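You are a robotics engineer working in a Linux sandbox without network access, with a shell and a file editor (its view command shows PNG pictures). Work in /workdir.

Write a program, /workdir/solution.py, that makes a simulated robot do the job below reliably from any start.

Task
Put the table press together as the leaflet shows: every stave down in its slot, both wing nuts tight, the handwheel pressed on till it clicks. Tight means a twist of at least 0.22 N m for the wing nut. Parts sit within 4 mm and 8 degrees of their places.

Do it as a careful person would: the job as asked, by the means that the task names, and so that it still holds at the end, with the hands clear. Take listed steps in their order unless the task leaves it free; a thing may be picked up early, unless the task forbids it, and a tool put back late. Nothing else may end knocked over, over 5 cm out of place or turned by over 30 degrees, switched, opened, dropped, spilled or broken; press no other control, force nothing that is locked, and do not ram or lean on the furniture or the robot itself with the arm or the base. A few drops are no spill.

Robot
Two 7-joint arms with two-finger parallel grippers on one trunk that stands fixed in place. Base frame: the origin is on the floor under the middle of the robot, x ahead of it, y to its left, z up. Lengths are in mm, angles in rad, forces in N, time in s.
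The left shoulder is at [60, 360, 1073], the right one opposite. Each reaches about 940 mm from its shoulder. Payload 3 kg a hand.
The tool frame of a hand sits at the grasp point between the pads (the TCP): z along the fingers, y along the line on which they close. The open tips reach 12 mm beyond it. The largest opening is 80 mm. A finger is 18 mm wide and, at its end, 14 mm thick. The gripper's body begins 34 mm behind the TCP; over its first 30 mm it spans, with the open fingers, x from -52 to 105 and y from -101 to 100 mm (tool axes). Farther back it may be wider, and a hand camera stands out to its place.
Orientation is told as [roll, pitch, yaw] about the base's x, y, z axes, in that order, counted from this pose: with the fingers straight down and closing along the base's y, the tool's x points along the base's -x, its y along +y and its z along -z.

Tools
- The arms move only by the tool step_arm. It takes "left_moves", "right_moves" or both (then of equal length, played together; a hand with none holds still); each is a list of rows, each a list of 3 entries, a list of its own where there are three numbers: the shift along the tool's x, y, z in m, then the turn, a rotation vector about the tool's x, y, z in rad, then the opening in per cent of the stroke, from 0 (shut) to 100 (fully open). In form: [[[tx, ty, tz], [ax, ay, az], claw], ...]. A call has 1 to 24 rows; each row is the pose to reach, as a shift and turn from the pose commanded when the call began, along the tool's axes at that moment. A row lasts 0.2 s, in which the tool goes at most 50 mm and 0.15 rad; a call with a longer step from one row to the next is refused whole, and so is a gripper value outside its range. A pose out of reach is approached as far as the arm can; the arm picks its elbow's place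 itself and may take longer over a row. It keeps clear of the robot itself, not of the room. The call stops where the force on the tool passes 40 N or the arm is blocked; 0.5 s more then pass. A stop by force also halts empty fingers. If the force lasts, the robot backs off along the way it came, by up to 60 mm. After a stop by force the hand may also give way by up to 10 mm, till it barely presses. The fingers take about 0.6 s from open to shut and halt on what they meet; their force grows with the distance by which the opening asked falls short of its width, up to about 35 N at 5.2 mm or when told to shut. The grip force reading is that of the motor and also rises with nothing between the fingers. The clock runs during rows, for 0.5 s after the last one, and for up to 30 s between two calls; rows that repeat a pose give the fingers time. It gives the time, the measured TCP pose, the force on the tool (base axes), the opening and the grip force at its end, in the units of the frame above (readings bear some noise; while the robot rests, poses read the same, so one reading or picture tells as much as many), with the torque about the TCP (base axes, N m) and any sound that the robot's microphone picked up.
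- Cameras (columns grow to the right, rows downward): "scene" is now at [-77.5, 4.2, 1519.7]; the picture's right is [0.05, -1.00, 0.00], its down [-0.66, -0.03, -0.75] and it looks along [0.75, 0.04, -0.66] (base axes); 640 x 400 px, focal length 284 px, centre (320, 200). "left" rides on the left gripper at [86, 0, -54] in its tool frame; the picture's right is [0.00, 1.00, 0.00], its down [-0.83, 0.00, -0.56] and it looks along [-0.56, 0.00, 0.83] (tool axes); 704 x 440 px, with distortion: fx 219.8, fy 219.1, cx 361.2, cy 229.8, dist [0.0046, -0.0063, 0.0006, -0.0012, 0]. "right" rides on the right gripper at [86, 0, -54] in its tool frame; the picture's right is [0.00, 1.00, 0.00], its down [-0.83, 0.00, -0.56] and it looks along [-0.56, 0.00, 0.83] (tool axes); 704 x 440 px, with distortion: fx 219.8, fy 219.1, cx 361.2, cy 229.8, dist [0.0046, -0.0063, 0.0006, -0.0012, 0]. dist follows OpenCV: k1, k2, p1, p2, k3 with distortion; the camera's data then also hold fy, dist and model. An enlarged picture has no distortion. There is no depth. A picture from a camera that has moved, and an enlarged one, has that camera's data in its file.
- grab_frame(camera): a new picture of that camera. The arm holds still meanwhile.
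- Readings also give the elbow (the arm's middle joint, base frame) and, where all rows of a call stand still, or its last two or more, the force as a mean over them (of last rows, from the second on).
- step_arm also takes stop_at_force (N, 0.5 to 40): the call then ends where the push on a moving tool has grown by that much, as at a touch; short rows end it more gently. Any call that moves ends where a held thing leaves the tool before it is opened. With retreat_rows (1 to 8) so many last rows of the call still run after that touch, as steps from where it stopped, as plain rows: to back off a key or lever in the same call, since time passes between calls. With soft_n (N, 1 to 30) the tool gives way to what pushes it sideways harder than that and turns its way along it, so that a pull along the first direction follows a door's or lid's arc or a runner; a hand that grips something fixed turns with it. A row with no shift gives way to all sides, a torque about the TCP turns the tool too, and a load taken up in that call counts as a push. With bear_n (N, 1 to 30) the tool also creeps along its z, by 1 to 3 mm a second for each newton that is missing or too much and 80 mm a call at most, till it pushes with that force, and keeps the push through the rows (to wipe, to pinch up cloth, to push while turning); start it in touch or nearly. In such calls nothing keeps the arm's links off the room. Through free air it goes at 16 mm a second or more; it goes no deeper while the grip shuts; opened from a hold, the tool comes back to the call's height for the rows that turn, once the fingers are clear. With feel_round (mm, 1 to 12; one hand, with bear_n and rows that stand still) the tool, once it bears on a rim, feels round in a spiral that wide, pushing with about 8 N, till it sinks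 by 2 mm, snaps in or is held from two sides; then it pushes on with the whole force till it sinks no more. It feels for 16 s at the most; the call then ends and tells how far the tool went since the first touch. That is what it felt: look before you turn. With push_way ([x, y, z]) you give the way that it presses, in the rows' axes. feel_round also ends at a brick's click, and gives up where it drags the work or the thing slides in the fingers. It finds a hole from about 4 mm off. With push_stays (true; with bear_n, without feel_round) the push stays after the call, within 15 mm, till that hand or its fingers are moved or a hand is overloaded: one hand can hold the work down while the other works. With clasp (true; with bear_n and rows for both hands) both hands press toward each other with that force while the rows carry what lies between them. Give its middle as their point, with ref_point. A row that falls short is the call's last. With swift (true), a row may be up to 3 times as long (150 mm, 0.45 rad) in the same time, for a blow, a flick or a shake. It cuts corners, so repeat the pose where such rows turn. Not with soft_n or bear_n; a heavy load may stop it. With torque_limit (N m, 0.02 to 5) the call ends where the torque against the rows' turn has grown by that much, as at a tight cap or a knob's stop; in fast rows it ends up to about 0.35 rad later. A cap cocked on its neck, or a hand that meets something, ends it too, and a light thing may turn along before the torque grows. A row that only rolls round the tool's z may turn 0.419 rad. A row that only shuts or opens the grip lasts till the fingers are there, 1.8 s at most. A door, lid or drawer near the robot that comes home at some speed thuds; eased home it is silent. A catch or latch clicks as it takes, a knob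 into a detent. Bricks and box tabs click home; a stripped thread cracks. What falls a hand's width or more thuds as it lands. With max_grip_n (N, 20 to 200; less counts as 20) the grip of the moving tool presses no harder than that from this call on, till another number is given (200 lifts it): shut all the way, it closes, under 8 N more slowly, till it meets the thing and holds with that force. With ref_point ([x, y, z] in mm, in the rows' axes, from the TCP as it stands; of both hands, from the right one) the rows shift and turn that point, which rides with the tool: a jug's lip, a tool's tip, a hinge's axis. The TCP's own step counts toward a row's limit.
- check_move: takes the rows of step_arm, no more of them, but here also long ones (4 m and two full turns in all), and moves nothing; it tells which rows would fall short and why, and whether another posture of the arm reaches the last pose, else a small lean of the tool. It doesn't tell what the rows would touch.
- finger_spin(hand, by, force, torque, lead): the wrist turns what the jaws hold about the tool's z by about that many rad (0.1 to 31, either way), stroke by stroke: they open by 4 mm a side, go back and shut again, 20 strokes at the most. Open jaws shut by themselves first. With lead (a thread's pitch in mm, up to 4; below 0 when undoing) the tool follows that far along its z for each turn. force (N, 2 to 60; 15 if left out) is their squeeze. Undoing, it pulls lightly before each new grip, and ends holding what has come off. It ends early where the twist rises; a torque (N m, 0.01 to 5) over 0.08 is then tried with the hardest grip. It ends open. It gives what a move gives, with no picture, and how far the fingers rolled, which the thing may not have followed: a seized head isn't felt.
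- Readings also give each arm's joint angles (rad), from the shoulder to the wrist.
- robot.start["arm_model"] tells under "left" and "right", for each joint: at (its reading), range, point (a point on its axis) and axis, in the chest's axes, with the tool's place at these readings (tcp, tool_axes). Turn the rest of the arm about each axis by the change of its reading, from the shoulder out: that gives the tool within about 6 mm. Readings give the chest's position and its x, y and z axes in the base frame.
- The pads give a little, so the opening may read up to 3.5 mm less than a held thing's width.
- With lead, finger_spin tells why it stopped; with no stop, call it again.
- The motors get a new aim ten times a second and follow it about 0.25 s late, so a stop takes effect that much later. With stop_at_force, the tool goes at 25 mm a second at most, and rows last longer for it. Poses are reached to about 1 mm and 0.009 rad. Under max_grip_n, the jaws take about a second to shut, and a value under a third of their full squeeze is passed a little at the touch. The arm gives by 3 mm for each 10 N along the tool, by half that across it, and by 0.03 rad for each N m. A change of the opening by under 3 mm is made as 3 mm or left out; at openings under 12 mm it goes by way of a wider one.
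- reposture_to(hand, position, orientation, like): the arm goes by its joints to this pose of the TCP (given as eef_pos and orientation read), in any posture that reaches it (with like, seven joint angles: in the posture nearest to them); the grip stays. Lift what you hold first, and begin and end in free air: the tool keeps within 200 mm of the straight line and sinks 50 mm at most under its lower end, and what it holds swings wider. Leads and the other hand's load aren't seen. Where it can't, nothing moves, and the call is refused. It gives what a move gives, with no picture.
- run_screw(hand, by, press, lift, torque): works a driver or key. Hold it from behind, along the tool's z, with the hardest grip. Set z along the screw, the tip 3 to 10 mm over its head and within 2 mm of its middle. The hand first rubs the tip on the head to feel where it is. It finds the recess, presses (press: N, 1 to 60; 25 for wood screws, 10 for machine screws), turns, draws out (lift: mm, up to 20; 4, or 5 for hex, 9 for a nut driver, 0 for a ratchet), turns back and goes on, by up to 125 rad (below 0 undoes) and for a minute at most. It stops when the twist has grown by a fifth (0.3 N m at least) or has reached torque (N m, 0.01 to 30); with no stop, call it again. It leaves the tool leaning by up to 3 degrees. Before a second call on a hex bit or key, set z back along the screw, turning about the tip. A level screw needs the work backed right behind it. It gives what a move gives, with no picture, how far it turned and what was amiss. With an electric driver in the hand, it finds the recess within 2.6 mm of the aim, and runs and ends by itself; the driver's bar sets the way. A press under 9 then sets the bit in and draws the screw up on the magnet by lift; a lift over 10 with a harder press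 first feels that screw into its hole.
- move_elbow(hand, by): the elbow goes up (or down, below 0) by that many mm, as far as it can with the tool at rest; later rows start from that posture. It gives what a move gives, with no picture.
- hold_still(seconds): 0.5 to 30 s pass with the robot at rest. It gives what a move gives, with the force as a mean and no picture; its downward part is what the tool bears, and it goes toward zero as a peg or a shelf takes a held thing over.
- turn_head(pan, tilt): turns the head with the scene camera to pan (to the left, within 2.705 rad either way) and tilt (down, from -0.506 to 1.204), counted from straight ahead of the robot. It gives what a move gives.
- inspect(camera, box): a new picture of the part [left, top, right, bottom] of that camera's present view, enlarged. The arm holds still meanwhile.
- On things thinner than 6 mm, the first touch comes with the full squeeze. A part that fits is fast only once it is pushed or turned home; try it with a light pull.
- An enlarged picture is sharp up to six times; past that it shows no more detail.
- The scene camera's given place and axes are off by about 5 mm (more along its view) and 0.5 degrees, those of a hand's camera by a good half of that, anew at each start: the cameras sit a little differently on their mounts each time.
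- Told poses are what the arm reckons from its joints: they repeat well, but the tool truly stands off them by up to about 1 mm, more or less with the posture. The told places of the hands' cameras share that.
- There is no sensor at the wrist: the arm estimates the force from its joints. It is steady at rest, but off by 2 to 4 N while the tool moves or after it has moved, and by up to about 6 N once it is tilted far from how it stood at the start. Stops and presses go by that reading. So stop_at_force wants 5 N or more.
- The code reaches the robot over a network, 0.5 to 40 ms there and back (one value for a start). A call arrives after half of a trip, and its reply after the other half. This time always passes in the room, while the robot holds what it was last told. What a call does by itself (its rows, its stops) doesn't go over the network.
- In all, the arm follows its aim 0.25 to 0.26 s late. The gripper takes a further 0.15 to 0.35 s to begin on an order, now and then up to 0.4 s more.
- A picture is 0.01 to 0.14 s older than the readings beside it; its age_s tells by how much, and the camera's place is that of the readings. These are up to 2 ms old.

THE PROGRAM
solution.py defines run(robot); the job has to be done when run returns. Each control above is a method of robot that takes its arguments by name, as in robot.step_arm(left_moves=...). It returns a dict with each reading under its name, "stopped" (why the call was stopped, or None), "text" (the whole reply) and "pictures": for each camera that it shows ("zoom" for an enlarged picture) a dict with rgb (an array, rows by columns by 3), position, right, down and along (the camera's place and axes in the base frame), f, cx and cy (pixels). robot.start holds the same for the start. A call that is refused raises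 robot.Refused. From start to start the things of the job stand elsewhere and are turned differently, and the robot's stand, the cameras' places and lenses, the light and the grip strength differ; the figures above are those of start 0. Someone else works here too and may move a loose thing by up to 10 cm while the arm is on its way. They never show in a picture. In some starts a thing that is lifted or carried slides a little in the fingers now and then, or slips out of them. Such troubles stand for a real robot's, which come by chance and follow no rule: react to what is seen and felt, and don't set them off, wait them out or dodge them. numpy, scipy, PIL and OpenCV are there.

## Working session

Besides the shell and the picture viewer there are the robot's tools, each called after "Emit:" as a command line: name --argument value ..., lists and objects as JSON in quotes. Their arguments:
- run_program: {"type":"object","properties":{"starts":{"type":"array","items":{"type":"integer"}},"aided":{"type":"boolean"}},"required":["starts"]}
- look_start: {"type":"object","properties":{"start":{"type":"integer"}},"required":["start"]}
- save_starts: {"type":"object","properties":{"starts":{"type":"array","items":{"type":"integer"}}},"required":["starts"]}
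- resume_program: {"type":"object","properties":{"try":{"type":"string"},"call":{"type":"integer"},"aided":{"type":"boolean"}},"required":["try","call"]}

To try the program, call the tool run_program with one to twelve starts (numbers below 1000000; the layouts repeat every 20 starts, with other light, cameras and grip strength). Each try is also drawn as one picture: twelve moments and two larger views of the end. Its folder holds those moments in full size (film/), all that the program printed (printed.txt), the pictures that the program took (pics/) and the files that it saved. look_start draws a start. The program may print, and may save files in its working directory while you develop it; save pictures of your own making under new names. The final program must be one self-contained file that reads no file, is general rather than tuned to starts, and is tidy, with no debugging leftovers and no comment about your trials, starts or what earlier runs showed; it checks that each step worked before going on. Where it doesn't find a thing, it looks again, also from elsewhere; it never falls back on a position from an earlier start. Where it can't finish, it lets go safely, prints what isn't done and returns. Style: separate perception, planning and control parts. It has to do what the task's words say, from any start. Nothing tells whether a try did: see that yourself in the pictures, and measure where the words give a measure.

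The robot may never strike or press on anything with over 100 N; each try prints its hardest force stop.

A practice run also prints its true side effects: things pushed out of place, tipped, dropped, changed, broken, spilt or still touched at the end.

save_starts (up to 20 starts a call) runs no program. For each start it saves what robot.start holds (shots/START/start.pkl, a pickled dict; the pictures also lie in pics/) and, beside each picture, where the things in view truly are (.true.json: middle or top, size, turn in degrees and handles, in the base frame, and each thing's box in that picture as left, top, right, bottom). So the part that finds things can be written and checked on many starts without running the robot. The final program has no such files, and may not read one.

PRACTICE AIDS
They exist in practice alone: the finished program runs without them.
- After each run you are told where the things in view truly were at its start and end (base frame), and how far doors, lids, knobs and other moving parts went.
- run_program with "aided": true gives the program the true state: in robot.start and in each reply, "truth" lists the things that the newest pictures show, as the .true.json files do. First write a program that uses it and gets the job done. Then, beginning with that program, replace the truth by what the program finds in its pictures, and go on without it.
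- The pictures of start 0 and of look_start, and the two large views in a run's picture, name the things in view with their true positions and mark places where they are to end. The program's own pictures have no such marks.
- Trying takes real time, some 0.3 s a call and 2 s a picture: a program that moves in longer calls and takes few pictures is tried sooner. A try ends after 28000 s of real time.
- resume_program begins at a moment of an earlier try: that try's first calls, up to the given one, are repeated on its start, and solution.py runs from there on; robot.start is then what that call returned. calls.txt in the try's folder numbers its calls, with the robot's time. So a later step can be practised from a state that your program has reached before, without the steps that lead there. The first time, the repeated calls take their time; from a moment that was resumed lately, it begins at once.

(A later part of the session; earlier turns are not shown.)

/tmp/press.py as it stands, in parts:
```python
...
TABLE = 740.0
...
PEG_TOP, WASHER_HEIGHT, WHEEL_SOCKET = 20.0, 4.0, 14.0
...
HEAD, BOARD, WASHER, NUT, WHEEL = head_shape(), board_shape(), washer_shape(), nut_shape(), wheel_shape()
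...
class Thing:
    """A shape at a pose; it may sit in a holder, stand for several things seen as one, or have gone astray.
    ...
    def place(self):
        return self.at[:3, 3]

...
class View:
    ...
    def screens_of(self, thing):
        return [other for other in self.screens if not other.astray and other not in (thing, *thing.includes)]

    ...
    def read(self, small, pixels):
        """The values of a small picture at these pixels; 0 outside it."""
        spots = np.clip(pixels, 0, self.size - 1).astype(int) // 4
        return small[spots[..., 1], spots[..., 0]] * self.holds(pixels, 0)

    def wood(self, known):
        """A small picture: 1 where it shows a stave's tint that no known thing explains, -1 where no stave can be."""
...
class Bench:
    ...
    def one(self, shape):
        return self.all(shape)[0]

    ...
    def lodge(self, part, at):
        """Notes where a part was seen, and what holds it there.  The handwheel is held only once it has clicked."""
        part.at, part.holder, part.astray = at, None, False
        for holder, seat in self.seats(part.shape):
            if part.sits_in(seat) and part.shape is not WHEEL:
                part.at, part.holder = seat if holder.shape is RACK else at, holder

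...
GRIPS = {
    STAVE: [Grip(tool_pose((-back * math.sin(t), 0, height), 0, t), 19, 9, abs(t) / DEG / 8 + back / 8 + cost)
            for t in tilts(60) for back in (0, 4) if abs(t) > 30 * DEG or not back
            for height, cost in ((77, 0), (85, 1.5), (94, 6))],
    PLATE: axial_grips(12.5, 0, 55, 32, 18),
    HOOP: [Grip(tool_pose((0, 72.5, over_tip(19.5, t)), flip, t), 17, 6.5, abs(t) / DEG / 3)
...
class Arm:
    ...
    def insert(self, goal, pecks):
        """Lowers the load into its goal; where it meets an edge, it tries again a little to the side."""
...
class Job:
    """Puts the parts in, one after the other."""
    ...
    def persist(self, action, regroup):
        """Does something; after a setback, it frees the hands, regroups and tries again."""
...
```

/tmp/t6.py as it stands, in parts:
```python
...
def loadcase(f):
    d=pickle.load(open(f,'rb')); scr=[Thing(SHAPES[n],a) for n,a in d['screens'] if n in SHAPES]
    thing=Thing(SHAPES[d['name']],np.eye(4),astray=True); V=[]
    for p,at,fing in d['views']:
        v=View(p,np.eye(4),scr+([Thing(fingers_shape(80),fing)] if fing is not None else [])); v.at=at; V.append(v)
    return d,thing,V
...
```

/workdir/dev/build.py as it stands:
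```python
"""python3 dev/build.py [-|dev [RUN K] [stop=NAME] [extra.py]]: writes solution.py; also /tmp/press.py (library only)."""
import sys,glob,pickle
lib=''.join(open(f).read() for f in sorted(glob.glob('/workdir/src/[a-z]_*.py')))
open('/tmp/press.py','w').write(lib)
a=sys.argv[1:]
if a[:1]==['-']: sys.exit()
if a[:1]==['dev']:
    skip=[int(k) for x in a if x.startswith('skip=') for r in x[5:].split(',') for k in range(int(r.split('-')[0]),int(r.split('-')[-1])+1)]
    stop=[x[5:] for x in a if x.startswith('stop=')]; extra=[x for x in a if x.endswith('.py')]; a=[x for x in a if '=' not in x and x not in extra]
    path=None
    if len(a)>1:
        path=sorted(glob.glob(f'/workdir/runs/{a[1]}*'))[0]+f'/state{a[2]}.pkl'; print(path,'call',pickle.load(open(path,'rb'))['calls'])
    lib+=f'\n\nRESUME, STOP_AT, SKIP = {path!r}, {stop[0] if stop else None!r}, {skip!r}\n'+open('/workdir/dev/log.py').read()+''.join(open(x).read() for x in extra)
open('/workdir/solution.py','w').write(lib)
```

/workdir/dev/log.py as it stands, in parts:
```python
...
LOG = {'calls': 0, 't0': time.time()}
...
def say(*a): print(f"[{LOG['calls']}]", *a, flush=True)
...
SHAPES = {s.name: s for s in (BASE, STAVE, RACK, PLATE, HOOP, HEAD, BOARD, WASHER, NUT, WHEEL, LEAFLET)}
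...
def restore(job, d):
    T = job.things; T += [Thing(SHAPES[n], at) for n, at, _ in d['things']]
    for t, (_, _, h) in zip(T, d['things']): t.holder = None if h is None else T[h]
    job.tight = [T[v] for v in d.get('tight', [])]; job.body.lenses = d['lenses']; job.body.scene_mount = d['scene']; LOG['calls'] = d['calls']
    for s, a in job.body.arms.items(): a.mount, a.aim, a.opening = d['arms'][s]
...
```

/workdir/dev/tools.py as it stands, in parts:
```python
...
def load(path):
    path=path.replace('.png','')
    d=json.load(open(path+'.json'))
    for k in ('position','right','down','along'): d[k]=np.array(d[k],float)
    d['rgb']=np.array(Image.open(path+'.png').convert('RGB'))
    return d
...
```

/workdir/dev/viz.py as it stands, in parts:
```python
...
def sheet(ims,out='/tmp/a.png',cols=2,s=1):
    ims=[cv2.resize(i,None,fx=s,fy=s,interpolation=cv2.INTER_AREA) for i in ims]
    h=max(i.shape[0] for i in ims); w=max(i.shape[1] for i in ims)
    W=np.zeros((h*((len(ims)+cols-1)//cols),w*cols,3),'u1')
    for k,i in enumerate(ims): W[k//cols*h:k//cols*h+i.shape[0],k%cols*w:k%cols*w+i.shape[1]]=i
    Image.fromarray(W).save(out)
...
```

```bash
cd /workdir; cat > dev/refind.py <<'EOF'
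# development only: resumes at a recorded drop case, chosen by the clock
import glob
def run(robot):
    job = Job(robot)
    for f, name, at, screens in pickle.load(open('/workdir/dev/plancases.pkl', 'rb')):
        run_, call = {'106a': ('031_start106', 825), '106b': ('031_start106', 869)}.get(f) or (f.split('/')[0], int(f.split('fallen')[1]))
        clock = float(open(f'/workdir/runs/{run_}/calls.txt').read().split('\n')[call - 1].split()[1])
        if abs(clock - robot.start['clock']) < 0.3: break
    else: print('no case', robot.start['clock']); return
    d = pickle.load(open(sorted(glob.glob(f'/workdir/runs/{run_}/state*.pkl'))[0], 'rb')); d['things'] = []; d['tight'] = []; d['calls'] = call
    restore(job, d); b = job.bench
    for a in job.body.arms.values(): a.aim, a.opening = a.tool, a.width
    b.things += [Thing(SHAPES[n], a) for n, a in screens]
    for t in b.things:
        if t.shape in GRIPS: b.lodge(t, t.at)
        if t.shape in (WASHER, NUT) and not t.holder and abs(t.place[2] - TABLE - PEG_TOP) < 3: t.holder = b.one(BOARD)
        if t.shape is NUT and t.holder is b.base: job.tight.append(t)
    thing = Thing(SHAPES[name], at); b.things.append(thing); b.lodge(thing, at); say('CASE', f)
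    try:
        for _ in range(8):
            if thing.holder is not b.base: job.persist(job.advance, job.scout.take_stock)
    except (SystemExit, Setback) as e: say('FAILED', e)
    say(f"end clock={LOG.get('clock')} real={time.time()-LOG['t0']:.0f}")
MAX_REAL = 1500
EOF
python3 dev/build.py dev dev/refind.py; sed -n '296,299p' runs/030_start16/calls.txt;  sed -n '139,141p' runs/030_start3/calls.txt; sed -n '824,826p' runs/031_start106/calls.txt
```

```text
296 421.9 s check_move
297 424.5 s step_arm
298 424.5 s inspect
299 447.8 s inspect
139 236.9 s step_arm
140 236.9 s inspect
141 268.6 s reposture_to
824 1250.2 s step_arm
825 1250.2 s inspect
826 1269.9 s reposture_to
```

Emit:
resume_program --try "030_start16" --call 298 --aided true

```text
start 16: the program ran to its end; ended at 1480 s after 519 calls; force stops 0; side effects: none; picture: runs/035_start16/film.png
truly, at the start (base frame, mm): strainer plate middle [869.0, 309.0, 754.0], turned -79.0 degrees; hoop middle [866.0, 71.0, 755.0], turned -65.0 degrees; press head middle [970.0, -444.0, 797.0], turned -137.0 degrees; stave middle [596.0, 184.0, 798.0], turned -88.0 degrees; stave middle [598.0, 138.0, 798.0], turned -88.0 degrees; stave middle [599.0, 92.0, 798.0], turned -88.0 degrees; stave middle [601.0, 46.0, 798.0], turned -88.0 degrees; stave middle [642.0, 186.0, 798.0], turned -88.0 degrees; stave middle [644.0, 140.0, 798.0], turned -88.0 degrees; stave middle [645.0, 94.0, 798.0], turned -88.0 degrees; stave middle [647.0, 48.0, 798.0], turned -88.0 degrees; stave middle [688.0, 187.0, 798.0], turned -88.0 degrees; stave middle [690.0, 141.0, 798.0], turned -88.0 degrees; stave middle [691.0, 95.0, 798.0], turned -88.0 degrees; stave middle [693.0, 49.0, 798.0], turned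 -88.0 degrees; washer middle [692.0, -439.0, 762.0], turned -63.0 degrees
truly, at the end (base frame, mm): strainer plate middle [789.0, -99.0, 797.0], turned -78.0 degrees; hoop middle [866.0, 71.0, 755.0], turned -65.0 degrees; press head middle [970.0, -444.0, 797.0], turned -137.0 degrees; stave middle [596.0, 184.0, 798.0], turned -88.0 degrees; stave middle [598.0, 138.0, 798.0], turned -88.0 degrees; stave middle [599.0, 92.0, 798.0], turned -88.0 degrees; stave middle [821.0, -46.0, 825.0], turned -121.0 degrees; stave middle [642.0, 186.0, 798.0], turned -88.0 degrees; stave middle [644.0, 140.0, 798.0], turned -88.0 degrees; stave middle [618.0, -169.0, 744.0], turned 180.0 degrees; stave middle [844.0, -69.0, 825.0], turned -151.0 degrees; stave middle [688.0, 187.0, 798.0], turned -88.0 degrees; stave middle [690.0, 141.0, 798.0], turned -88.0 degrees; stave middle [844.0, -131.0, 825.0], turned 150.0 degrees; stave middle [853.0, -100.0, 825.0], turned 0.0 degrees; washer middle [692.0, -439.0, 762.0], turned -63.0 degrees
] 54s
[727]   reposture right [-0.5 -0.6  0.2  2.5  0.1  1.2 -0.4] -> [-0.2  0.   0.1  2.   0.   1.2 -0.1] 
[731]   see stave d[-1.3 -0.1  0.7]r[ 0.   0.4 -0. ] s=0.67 n=46
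[733]   see stave d[-0.1  0.   0.3]r[-0.  -0.6 -0. ] s=0.80 n=45
[735]   sink True 
[743]   see rack d[-0.4  3.   0.5]r[-0.2 -0.  -0.5] s=0.67 n=492
[743]   see board d[-2.7 -2.8  0.5]r[-0.1 -0.1 -0.1] s=0.67 n=407
[743]   see hoop d[2.1 2.5 0.5]r[-0.  0.  0.] s=0.63 n=109
[743]   see handwheel d[-0.8 -2.3  0.1]r[-0.  -0.  -0.1] s=0.87 n=133
[743]   see press head d[-5.3  1.9  1.2]r[-0.1 -0.   0.3] s=0.61 n=167
[743]   reposture right [ 0.8 -1.  -0.9  2.4 -0.7  1.5  0.3] -> [-0.   0.  -0.1  2.   0.   1.2 -0.1] 
[756]   fallen stave [ 751.4 -427.4  764.6]r[-76.4 -15.6 172.7] s=0.19 n=231 views=4 13s TRUE-est [  0.6 273.    0.1] {'yaw': -117.0, 'tilt': 129, 'foot_top_z': [739.0, 814.0]}
[756]   find stave [570.8 218.8 752.4]r[103.5  90.  105. ] s=0.47 n=53
[756]   reposture left [-0.2 -0.6 -0.1  2.5 -0.   1.2 -0.3] -> [-0.1  0.   0.   2.   0.   1.2 -0.1] 
[769]   fallen stave [641.6 145.1 794.5]r[-44.3 -10.4  91.7] s=0.36 n=185 views=4 8s TRUE-est [ -8.9   0.3 -31.7] {'yaw': -88.0, 'tilt': 0, 'foot_top_z': [748.0, 848.0]}
[769]   reposture left [-0.  -0.6 -0.2  2.5 -0.1  1.2 -0.2] -> [-0.1  0.  -0.1  2.   0.   1.2 -0.1] 
[775]   reposture right [-0.4 -0.6  0.1  2.5  0.   1.2 -0.3] -> [-0.2  0.   0.   2.  -0.   1.2 -0.1] 
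[785]   fallen stave [ 719.1 -225.7  743.3]r[ 49.7 -12.2 138.2] s=0.93 n=240 views=4 8s TRUE-est [-0.6 -1.2  1.1] {'yaw': -117.0, 'tilt': 129, 'foot_top_z': [739.0, 814.0]}
[785]   reposture right [-0.3 -0.6  0.   2.5  0.   1.2 -0.3] -> [-0.2  0.   0.   2.  -0.   1.2 -0.1] 
[798]   fallen stave [ 718.  -226.2  744.8]r[-51.   10.  -43.8] s=1.05 n=262 views=4 8s TRUE-est [ 0.1 -1.1  0.2] {'yaw': -117.0, 'tilt': 129, 'foot_top_z': [739.0, 814.0]}
[798] === 5 the stave at -60 degrees clock=1440.7 real=1389
[798] plan right stave at [ 779.7 -177.7] h80 tilt 93 lean 0 cost 50 RELAY w25 [ 617.3 -118.2  743.7]r[90.   0.  -0.5] 2s
[798]   reposture right [-0.4 -0.6  0.1  2.5  0.1  1.2 -0.4] -> [-0.2  0.   0.1  2.   0.   1.2 -0.1] 
[802]   see stave d[0.1 1.4 2.1]r[ 0. -0.  0.] s=0.81 n=63
[804]   see stave d[-0.6 -0.6 -0.6]r[ 0.  0. -0.] s=0.87 n=57
[806]   shut w= 24.2 F [ 3.7 -1.1  1.9]
[811]   held stave d[0.1 1.7 0.1]r[0.5 0.1 0.1] s=0.87 n=48 TRUE-est [ 0.1 -1.5  0.7] {'yaw': -11.0, 'tilt': 91, 'foot_top_z': [781.0, 792.0]}
[814]   sink True 
[817] end clock=1479.8 real=1418
```

Emit:
resume_program --try "030_start3" --call 140 --aided true

```text
start 3: the program ran to its end; ended at 513 s after 173 calls; force stops 1, the hardest at 40 N; side effects: none; picture: runs/036_start3/film.png
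truly, at the start (base frame, mm): strainer plate middle [715.0, 432.0, 754.0], turned 108.0 degrees; hoop middle [889.0, 295.0, 755.0], turned 176.0 degrees; press head middle [865.0, -224.0, 797.0], turned 106.0 degrees; stave middle [618.0, 287.0, 798.0], turned -79.0 degrees; stave middle [627.0, 242.0, 798.0], turned -79.0 degrees; stave middle [636.0, 196.0, 798.0], turned -79.0 degrees; stave middle [645.0, 151.0, 798.0], turned -79.0 degrees; stave middle [663.0, 296.0, 798.0], turned -79.0 degrees; stave middle [672.0, 250.0, 798.0], turned -79.0 degrees; stave middle [681.0, 205.0, 798.0], turned -79.0 degrees; stave middle [690.0, 160.0, 798.0], turned -79.0 degrees; stave middle [709.0, 305.0, 798.0], turned -79.0 degrees; stave middle [718.0, 259.0, 798.0], turned -79.0 degrees; stave middle [726.0, 214.0, 798.0], turned -79.0 degrees; stave middle [735.0, 169.0, 798.0], turned -79.0 degrees; washer middle [601.0, -359.0, 762.0], turned -83.0 degrees
truly, at the end (base frame, mm): strainer plate middle [791.0, 0.0, 797.0], turned 78.0 degrees; hoop middle [889.0, 295.0, 755.0], turned 176.0 degrees; press head middle [865.0, -224.0, 797.0], turned 106.0 degrees; stave middle [618.0, 288.0, 798.0], turned -79.0 degrees; stave middle [627.0, 243.0, 798.0], turned -79.0 degrees; stave middle [636.0, 197.0, 798.0], turned -79.0 degrees; stave middle [844.0, 31.0, 825.0], turned -150.0 degrees; stave middle [664.0, 297.0, 798.0], turned -79.0 degrees; stave middle [672.0, 251.0, 798.0], turned -79.0 degrees; stave middle [681.0, 206.0, 798.0], turned -79.0 degrees; stave middle [844.0, -31.0, 825.0], turned 150.0 degrees; stave middle [709.0, 305.0, 798.0], turned -79.0 degrees; stave middle [718.0, 260.0, 798.0], turned -79.0 degrees; stave middle [726.0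, 215.0, 798.0], turned -79.0 degrees; stave middle [852.0, 0.0, 825.0], turned 179.0 degrees; washer middle [601.0, -359.0, 762.0], turned -83.0 degrees
0.1 -0. ] s=0.85 n=48
[220]   see stave d[-0.2 -0.2 -1.4]r[ 0.  0. -0.] s=0.94 n=40
[222]   shut w= 24.1 F [1.2 0.4 3.8]
[226] === 3 the stave at -30 degrees clock=399.2 real=286
[226] plan left stave at [706.6  83.6] h88 tilt 62 lean 0 cost 23 RELAY w25 [645.3 152.3 748.3]r[  -0.    -0.1 -168.9] 1s
[229]   reposture left [-0.  -0.6 -0.2  2.5 -0.1  1.2 -0.2] -> [-0.1  0.  -0.1  2.   0.   1.2 -0.1] 
[233]   see stave d[-0.9  0.1 -0.1]r[-0.   0.2  0. ] s=0.89 n=59
[235]   see stave d[-0.3  0.1 -0.3]r[-0.   0.2 -0. ] s=0.87 n=49
[237]   shut w= 24.0 F [-0.3 -1.9  0.7]
[242]   held stave d[ 1.2  0.2 -0.5]r[ 0.6 -0.9 -0.3] s=0.90 n=41 TRUE-est [-0.5 -0.6 -0.4] {'yaw': 105.0, 'tilt': 179, 'foot_top_z': [867.0, 968.0]}
[245]   held stave d[ 0.3  0.9 -0.5]r[ 0.5 -0.1  0.1] s=0.91 n=41 TRUE-est [ 0.3 -0.2  0.4] {'yaw': 105.0, 'tilt': 180, 'foot_top_z': [774.0, 874.0]}
[245]   see rack d[-0.2  0.5 -0. ]r[-0. -0. -0.] s=0.84 n=62
[248]   sink True [ 0.1 -0.5 15.7]
[252]   sink True [ 0.  -0.1 16. ]
[256]   sink True [ 0.2  0.  15.8]
[260]   sink True [ 1.6  1.1 17.3]
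[264]   sink True [-1.1  0.2 15.7]
[270]   held stave d[-0.4  0.2 -0.2]r[0.3 0.1 0.1] s=0.91 n=41 TRUE-est [-0.4 -0.4  0.1] {'yaw': 105.0, 'tilt': 180, 'foot_top_z': [868.0, 969.0]}
[273]   held stave d[0.1 1.2 0. ]r[1.6 0.1 0.2] s=0.96 n=41 TRUE-est [-0.2 -0.8  0.8] {'yaw': 105.0, 'tilt': 180, 'foot_top_z': [775.0, 875.0]}
[273]   see rack d[-0.2  0.6 -0. ]r[-0. -0. -0.] s=0.79 n=62
[276]   sink True [ 0.1 -0.2 16.6]
[280]   sink True [ 0.6 -1.4 14.9]
[281]   wiggle (1.0,)
[282]   sink True [ 0.7 -0.3 -0.8]
[288]   see stave d[ 0.3  0.  -0.5]r[-0.6  0.1  0.2] s=0.97 n=40
[288] === 3 the stave at -30 degrees clock=476.2 real=355
[288] plan left stave at [645.3 152.3] h77 tilt 0 lean 27 cost 30 8s
[291]   see rack d[ 0.7 -1.1 -1.1]r[-0.  -0.1 -0.2] s=0.75 n=547
[293]   see rack d[-0.   0.3 -0.1]r[ 0.  -0.1  0. ] s=0.80 n=476
[295]   shut w= 8.5 F [-0.1 -1.1  1.7]
[300]   held stave d[0.  0.5 0.4]r[ 0.1  0.  -0. ] s=0.85 n=52 TRUE-est [-1.6 -0.7  0. ] {'yaw': 150.0, 'tilt': 153, 'foot_top_z': [887.0, 980.0]}
[303]   held stave d[-0.   0.4  0. ]r[ 0.  0. -0.] s=0.95 n=39 TRUE-est [-1.3 -0.7  0.9] {'yaw': 150.0, 'tilt': 153, 'foot_top_z': [801.0, 894.0]}
[303]   see base d[0.8 0.3 0. ]r[-0. -0.  0.] s=0.94 n=152
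[306]   sink True [ 1.6 -0.4 -0.2]
[313]   see stave d[ 0.5 -0.4 -1.3]r[ 0.6 -0.2 -0. ] s=0.78 n=42
[313]   see stave d[  0.8  -0.6 -11.7]r[ 0.6 -0.5 -0.1] s=0.79 n=40
[313] end clock=513.1 real=397
```

```bash
cd /workdir; grep -vE "see (rack|board|hoop|hand|press)|reposture|held" runs/035_start16/printed.txt | cut -c1-200 | head -75; echo; grep -vE "see (rack|board|hoop|hand|press)|reposture|held" runs/036_start3/printed.txt | cut -c1-200 | head -30
```

```text
[298] CASE 030_start16/fallen298
[298] === 5 the stave at -60 degrees clock=None real=275
[298] plan right stave at [816.7 -84.6] h84 tilt 103 lean 0 cost -13 DRAG w0 [716.7 -84.6 798.4]r[ 89.1  -1.  -12.5] 7s
[303]   see stave d[ 5.  -0.4  0.5]r[ 0.  0. -0.] s=0.90 n=53
[303] === 5 the stave at -60 degrees clock=441.1 real=292
[303] plan right stave at [821.5 -86.1] h84 tilt 103 lean 0 cost -1 DRAG w0 [721.5 -86.1 798.1]r[ 89.1  -0.9 -12.5] 7s
[306]   see stave d[-0.3 -0.1 -0.9]r[ 0.   0.1 -0. ] s=0.87 n=53
[308]   see stave d[-0.6  0.1 -0.8]r[0.  0.3 0. ] s=0.98 n=35
[310]   sink True 
[335]   fallen stave [ 845.2 -173.2  761.6]r[-21.8 -48.2  21.3] s=0.47 n=180 views=4 17s TRUE-est [-0.2 33.5  4.4] {'yaw': 112.0, 'tilt': 90, 'foot_top_z': [793.0, 802.0]}
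[348]   fallen stave [818.6 -86.5 797.2]r[-89.7  -1.  165.7] s=0.83 n=215 views=4 12s TRUE-est [-0.3 -0.  -0.5] {'yaw': 112.0, 'tilt': 90, 'foot_top_z': [793.0, 802.0]}
[348] === 5 the stave at -60 degrees clock=521.2 real=385
[348] plan right stave at [818.6 -86.5] h84 tilt 102 lean 0 cost 1 DRAG w0 [718.6 -86.5 797.2]r[-89.7  -1.  165.7] 7s
[353]   see stave d[-2.  -0.2 -1.1]r[0.  0.1 0. ] s=0.96 n=53
[355]   see stave d[-0.5  0.1  0.3]r[ 0.  -0.2  0. ] s=0.96 n=34
[357]   sink True 
[382]   fallen stave [ 843.4 -176.5  749.5]r[  2.1  46.4 159.1] s=0.57 n=155 views=4 14s TRUE-est [-5.3 24.8 13.1] {'yaw': 94.0, 'tilt': 90, 'foot_top_z': [793.0, 802.0]}
[395]   fallen stave [ 789.8 -182.6  797.5]r[-90.   -0.1 -17.1] s=0.84 n=204 views=4 11s TRUE-est [ 0.5 -2.2 -0.5] {'yaw': 94.0, 'tilt': 90, 'foot_top_z': [793.0, 802.0]}
[395] === 5 the stave at -60 degrees clock=618.7 real=485
[395] plan right stave at [ 789.8 -182.6] h16 tilt 80 lean 0 cost -10 DRAG w0 [ 689.8 -182.6  797.5]r[-90.   -0.1 -17.1] 7s
[400]   see stave d[1.9 0.1 0.8]r[-0.   0.4  0. ] s=0.94 n=54
[402]   see stave d[ 0.3  0.1 -1.6]r[-0.  -0.3 -0. ] s=0.89 n=35
[404]   sink True 
[429]   fallen stave [ 828.8 -178.7  754.1]r[-50.8   6.3  63.2] s=0.49 n=152 views=4 15s TRUE-est [ 7.2 21.1 11.5] {'yaw': 110.0, 'tilt': 90, 'foot_top_z': [793.0, 802.0]}
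[442]   fallen stave [ 786.4 -183.   798.4]r[-89.1   1.8 -18.5] s=0.90 n=238 views=4 12s TRUE-est [ 0.7 -1.4 -2.2] {'yaw': 110.0, 'tilt': 90, 'foot_top_z': [793.0, 802.0]}
[442] === 5 the stave at -60 degrees clock=713.5 real=575
[442] plan right stave at [ 786.4 -183. ] h15 tilt 82 lean 0 cost -25 DRAG w0 [ 699.8 -233.   798.4]r[-89.1   1.8 -18.5] 6s
[446]   see stave d[-0.8 -0.2 -0.7]r[ 0.   0.3 -0. ] s=0.60 n=48
[448]   see stave d[ 0.5 -0.4  0.8]r[-0.  -1.1  0. ] s=0.71 n=48
[450]   sink True 
[471]   fallen stave [ 819.8 -103.5  797.7]r[ 89.7  -2.  -31.6] s=0.82 n=254 views=4 17s TRUE-est [ 0.5  0.1 -0.9] {'yaw': 65.0, 'tilt': 90, 'foot_top_z': [793.0, 802.0]}
[484]   fallen stave [ 766.9 -188.1  797. ]r[-90.    0.6 -31.3] s=0.80 n=223 views=4 11s TRUE-est [ 1.1 -0.7 -0. ] {'yaw': 65.0, 'tilt': 90, 'foot_top_z': [793.0, 802.0]}
[484] === 5 the stave at -60 degrees clock=801.3 real=668
[484] plan right stave at [ 766.9 -188.1] h13 tilt 113 lean 0 cost -40 DRAG w0 [ 680.3 -238.1  797. ]r[-90.    0.6 -31.3] 7s
[488]   see stave d[ 2.8 -0.3  2.1]r[-0.  -0.3 -0. ] s=0.72 n=60
[488] === 5 the stave at -60 degrees clock=826.2 real=686
[488] plan right stave at [ 770.4 -187.7] h13 tilt 113 lean 0 cost -38 DRAG w0 [ 683.8 -237.7  797.2]r[-90.    0.5 -31. ] 57s
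[491]   see stave d[ 0.5 -0.1 -1.3]r[-0.   0.1 -0. ] s=0.74 n=61
[493]   see stave d[-1.7  0.1  0.6]r[-0.   0.3 -0. ] s=0.79 n=53
[495]   sink True 
[516]   fallen stave [ 747.  -510.5  762.2]r[-71.9  30.9  18.5] s=0.40 n=242 views=4 18s TRUE-est [ 43.5 307.9  21.5] {'yaw': 55.0, 'tilt': 90, 'foot_top_z': [793.0, 802.0]}
[516]   find stave [ 975.6 -235.1  752.7]r[ 148.9   90.  -130.9] s=0.53 n=41
[516] SETBACK the right hand can't get a view
[526]   fallen stave [ 990.1 -136.7  753.8]r[ -69.2   77.8 -162.2] s=-0.24 n=160 views=3 2s TRUE-est [-143.8   55.5   67.4] {'yaw': 150.0, 'tilt': 0, 'foot_top_z': [775.0, 875.0]}
[542]   fallen stave [593.   50.5 747.2]r[ 2.5 -0.3  1.9] s=0.23 n=203 views=4 11s TRUE-est [ 6.1 43.7  0.9] {'yaw': -88.0, 'tilt': 0, 'foot_top_z': [748.0, 848.0]}
[555]   find stave [606.6  18.3 752.5]r[44.1 90.  45.3] s=0.55 n=50
[570]   fallen stave [711.8 102.6 761.7]r[-79.7  -0.9  93.9] s=0.24 n=199 views=4 13s TRUE-est [-18.7  40.9  27.4] {'yaw': -88.0, 'tilt': 0, 'foot_top_z': [748.0, 848.0]}
[583]   fallen stave [ 775.6 -102.3  785.8]r[-87.3  70.3 179.6] s=0.27 n=147 views=4 8s TRUE-est [10.  -2.8 10.5] {'yaw': 55.0, 'tilt': 90, 'foot_top_z': [793.0, 802.0]}
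[583] SETBACK the stave is lost
[599]   fallen stave [ 740.  -518.8  769.7]r[ 34.   81.8 120.4] s=0.24 n=252 views=4 15s TRUE-est [ 39.6 314.3  21.4] {'yaw': 55.0, 'tilt': 90, 'foot_top_z': [793.0, 802.0]}
[599]   find stave [ 673.8 -318.2  752.4]r[-173.4   90.   -98.6] s=0.40 n=71
[612]   fallen stave [ 767.9 -201.8  790. ]r[-29.6 -83.9 -64.9] s=0.40 n=158 views=4 7s TRUE-est [11.1 -2.8  2.4] {'yaw': 55.0, 'tilt': 90, 'foot_top_z': [793.0, 802.0]}
[625]   fallen stave [655.6 175.6 787.3]r[-28.6  42.1 165. ] s=0.29 n=199 views=4 8s TRUE-est [ 23.  -20.2 -21.9] {'yaw': -88.0, 'tilt': 0, 'foot_top_z': [748.0, 848.0]}
[638]   find stave [579.6  21.4 752.5]r[ 8.5 90.   7.3] s=0.56 n=54
[653]   fallen stave [593.4  48.1 748.6]r[ 0.6 -0.3  0.9] s=0.19 n=202 views=4 9s TRUE-est [ 5.9 44.4 -0.6] {'yaw': -88.0, 'tilt': 0, 'foot_top_z': [748.0, 848.0]}
[669]   fallen stave [615.2  22.  748.8]r[-69.9  80.  -66.9] s=0.17 n=147 views=4 8s TRUE-est [-66.   67.2  46.2] {'yaw': -88.0, 'tilt': 0, 'foot_top_z': [748.0, 848.0]}
[669] SETBACK the stave is lost
[685]   fallen stave [ 745.3 -506.8  763.2]r[  85.6  -13.6 -176.6] s=0.42 n=235 views=4 10s TRUE-est [ 39.7 302.   30.1] {'yaw': 55.0, 'tilt': 90, 'foot_top_z': [793.0, 802.0]}
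[685]   find stave [ 675.1 -321.6  752.5]r[-171.8   90.   -96.9] s=0.45 n=72
[698]   fallen stave [ 769.4 -202.9  793.7]r[  86.4  -83.5 -176.3] s=0.32 n=155 views=4 6s TRUE-est [13.7 -2.1  3. ] {'yaw': 55.0, 'tilt': 90, 'foot_top_z': [793.0, 802.0]}
[714]   fallen stave [ 760.4 -198.9  797.2]r[-89.5  -1.9 -27.3] s=0.81 n=213 views=4 7s TRUE-est [-0.4 -0.5 -0.6] {'yaw': 55.0, 'tilt': 90, 'foot_top_z': [793.0, 802.0]}
[727]   fallen stave [ 760.1 -198.4  798.1]r[-89.8   0.1 -27.5] s=0.91 n=231 views=4 10s TRUE-est [-0.2 -1.  -1.3] {'yaw': 55.0, 'tilt': 90, 'foot_top_z': [793.0, 802.0]}
[727] === 5 the stave at -60 degrees clock=1291.5 real=1196
[727] plan right stave at [ 760.1 -198.4] h15 tilt 88 lean 0 cost -40 DRAG w0 [ 673.5 -248.4  798.1]r[-89.8   0.1 -27.5] 54s
[731]   see stave d[-1.3 -0.1  0.7]r[ 0.   0.4 -0. ] s=0.67 n=46
[733]   see stave d[-0.1  0.   0.3]r[-0.  -0.6 -0. ] s=0.80 n=45
[735]   sink True 
[756]   fallen stave [ 751.4 -427.4  764.6]r[-76.4 -15.6 172.7] s=0.19 n=231 views=4 13s TRUE-est [  0.6 273.    0.1] {'yaw': -117.0, 'tilt': 129, 'foot_top_z': [739.0, 814.0]}
[756]   find stave [570.8 218.8 752.4]r[103.5  90.  105. ] s=0.47 n=53
[769]   fallen stave [641.6 145.1 794.5]r[-44.3 -10.4  91.7] s=0.36 n=185 views=4 8s TRUE-est [ -8.9   0.3 -31.7] {'yaw': -88.0, 'tilt': 0, 'foot_top_z': [748.0, 848.0]}
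[785]   fallen stave [ 719.1 -225.7  743.3]r[ 49.7 -12.2 138.2] s=0.93 n=240 views=4 8s TRUE-est [-0.6 -1.2  1.1] {'yaw': -117.0, 'tilt': 129, 'foot_top_z': [739.0, 814.0]}
[798]   fallen stave [ 718.  -226.2  744.8]r[-51.   10.  -43.8] s=1.05 n=262 views=4 8s TRUE-est [ 0.1 -1.1  0.2] {'yaw': -117.0, 'tilt': 129, 'foot_top_z': [739.0, 814.0]}
[798] === 5 the stave at -60 degrees clock=1440.7 real=1389
[798] plan right stave at [ 779.7 -177.7] h80 tilt 93 lean 0 cost 50 RELAY w25 [ 617.3 -118.2  743.7]r[90.   0.  -0.5] 2s
[802]   see stave d[0.1 1.4 2.1]r[ 0. -0.  0.] s=0.81 n=63

[140] CASE 030_start3/fallen140
[140] === 2 the stave at 30 degrees clock=None real=118
[140] plan left stave at [761.3 103.4] h91 tilt 99 lean 0 cost -27 DRAG w0 [711.3  16.7 744.5]r[ 90.   -0.  -91.3] 8s
[144]   see stave d[-0.6  0.   0.6]r[ 0.  -0.3 -0. ] s=0.90 n=63
[146]   see stave d[ 0.4 -0.  -0.3]r[ 0.  -0.3 -0. ] s=0.85 n=51
[148]   sink True 
[149] STOP stopped in row 20 (left hand): the force on the tool passed its limit   F [ 1.  -1.6  1.3] p [631.5  39.8 754.1] w 5.8
[172]   fallen stave [745.6  84.3 744.8]r[-89.1  -2.9  90.8] s=0.76 n=262 views=4 18s TRUE-est [ 0.4  0.5 -1.6] {'yaw': 90.0, 'tilt': 90, 'foot_top_z': [740.0, 749.0]}
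[188]   fallen stave [746.7  84.1 743.4]r[-89.6  -4.3  90.3] s=0.99 n=264 views=4 9s TRUE-est [-0.7  0.2  0.2] {'yaw': 90.0, 'tilt': 90, 'foot_top_z': [740.0, 749.0]}
[188] === 2 the stave at 30 degrees clock=327.9 real=219
[188] plan right stave at [645.2 152. ] h77 tilt 0 lean 27 cost 31 9s
[197]   shut w= 8.5 F [ 1.1 -0.8  1. ]
[205]   see base d[0.3 1.7 1. ]r[ 0.  0. -0.] s=0.93 n=183
[208]   sink True [1.7 0.5 0.2]
[215]   see stave d[-0.  -0.7  0.6]r[0.3 1.1 0.8] s=0.96 n=42
[215] === 3 the stave at -30 degrees clock=383.4 real=273
[215] plan right stave at [746.7  84.1] h88 tilt 72 lean 0 cost 41 DRAG w25 [706.7  84.1 743.4]r[-89.6  -4.3  90.3] 2s
[218]   see stave d[1.4 0.1 0.6]r[-0.   0.1 -0. ] s=0.85 n=48
[220]   see stave d[-0.2 -0.2 -1.4]r[ 0.  0. -0.] s=0.94 n=40
[222]   shut w= 24.1 F [1.2 0.4 3.8]
[226] === 3 the stave at -30 degrees clock=399.2 real=286
[226] plan left stave at [706.6  83.6] h88 tilt 62 lean 0 cost 23 RELAY w25 [645.3 152.3 748.3]r[  -0.    -0.1 -168.9] 1s
[233]   see stave d[-0.9  0.1 -0.1]r[-0.   0.2  0. ] s=0.89 n=59
[235]   see stave d[-0.3  0.1 -0.3]r[-0.   0.2 -0. ] s=0.87 n=49
[237]   shut w= 24.0 F [-0.3 -1.9  0.7]
[248]   sink True [ 0.1 -0.5 15.7]
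[252]   sink True [ 0.  -0.1 16. ]
[256]   sink True [ 0.2  0.  15.8]
[260]   sink True [ 1.6  1.1 17.3]
[264]   sink True [-1.1  0.2 15.7]
```

```bash
cd /workdir; ls dev; ls runs/035_start16/*.pkl | tr '\n' ' '; cat /tmp/t6.py | head -40
```

```text
base.py
build.py
drop.py
ed.py
ev.py
held.py
hooks.py
layouts.py
log.py
lookwheel.py
m_base.py
m_base2.py
m_parts.py
m_parts2.py
m_parts3.py
measure.py
mont.py
p
pecks.py
pics.py
plan_all.py
plancases.pkl
refind.py
rescue.py
tools.py
top.py
verbose.py
verbose2.py
viz.py
x1.py
x10.py
x2.py
x3.py
x4.py
x4lib.py
x5.py
x6.py
x6lib.py
x7.py
x8.py
x9.py
runs/035_start16/fallen335.pkl runs/035_start16/fallen348.pkl runs/035_start16/fallen382.pkl runs/035_start16/fallen395.pkl runs/035_start16/fallen429.pkl runs/035_start16/fallen442.pkl runs/035_start16/fallen471.pkl runs/035_start16/fallen484.pkl runs/035_start16/fallen516.pkl runs/035_start16/fallen526.pkl runs/035_start16/fallen542.pkl runs/035_start16/fallen570.pkl runs/035_start16/fallen583.pkl runs/035_start16/fallen599.pkl runs/035_start16/fallen612.pkl runs/035_start16/fallen625.pkl runs/035_start16/fallen653.pkl runs/035_start16/fallen669.pkl runs/035_start16/fallen685.pkl runs/035_start16/fallen698.pkl runs/035_start16/fallen714.pkl runs/035_start16/fallen727.pkl runs/035_start16/fallen756.pkl runs/035_start16/fallen769.pkl runs/035_start16/fallen785.pkl runs/035_start16/fallen798.pkl runs/035_start16/held.pkl runs/035_start16/state5.pkl import sys; sys.path.insert(0,'/workdir/dev')
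from viz import *
def loadcase(f):
    d=pickle.load(open(f,'rb')); scr=[Thing(SHAPES[n],a) for n,a in d['screens'] if n in SHAPES]
    thing=Thing(SHAPES[d['name']],np.eye(4),astray=True); V=[]
    for p,at,fing in d['views']:
        v=View(p,np.eye(4),scr+([Thing(fingers_shape(80),fing)] if fing is not None else [])); v.at=at; V.append(v)
    return d,thing,V
if __name__=='__main__':
  for f in sorted(glob.glob('/workdir/runs/029*/fallen*.pkl')):
    d=pickle.load(open(f,'rb')); print(f[14:],d['name'],np.round(d['area']).tolist(),len(d['views']),[ (t['centre'],t.get('tilt')) for t in d['truth'] or [] if t['name']==d['name'] and (t['centre'][2]<775 or d['name']!='stave')])
```

```bash
cd /workdir; cat > /tmp/f1.py <<'EOF'
import sys; sys.path.insert(0,'/tmp')
from t6 import *
d,thing,V=loadcase(sys.argv[1]); print(np.round(d['area']))
known=V[0].screens_of(thing); ims=[]
for v in V:
    w=v.wood(known); im=np.clip(v.image,0,255).astype('u1'); big=cv2.resize(w.astype(np.float32),im.shape[1::-1],interpolation=cv2.INTER_NEAREST)
    o=im.copy(); o[big>0]=(0,255,0); o[big<0]//=2
    f=(lambda i:i) if v.at[0,3]<0 else (lambda i:i[::-1,::-1])
    ims+=[f(im),f(o)]
sheet(ims,cols=2,s=0.8)
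EOF
python3 /tmp/f1.py runs/035_start16/fallen516.pkl
```

```text
[[ 540.  880.]
 [-365.  -25.]]
```

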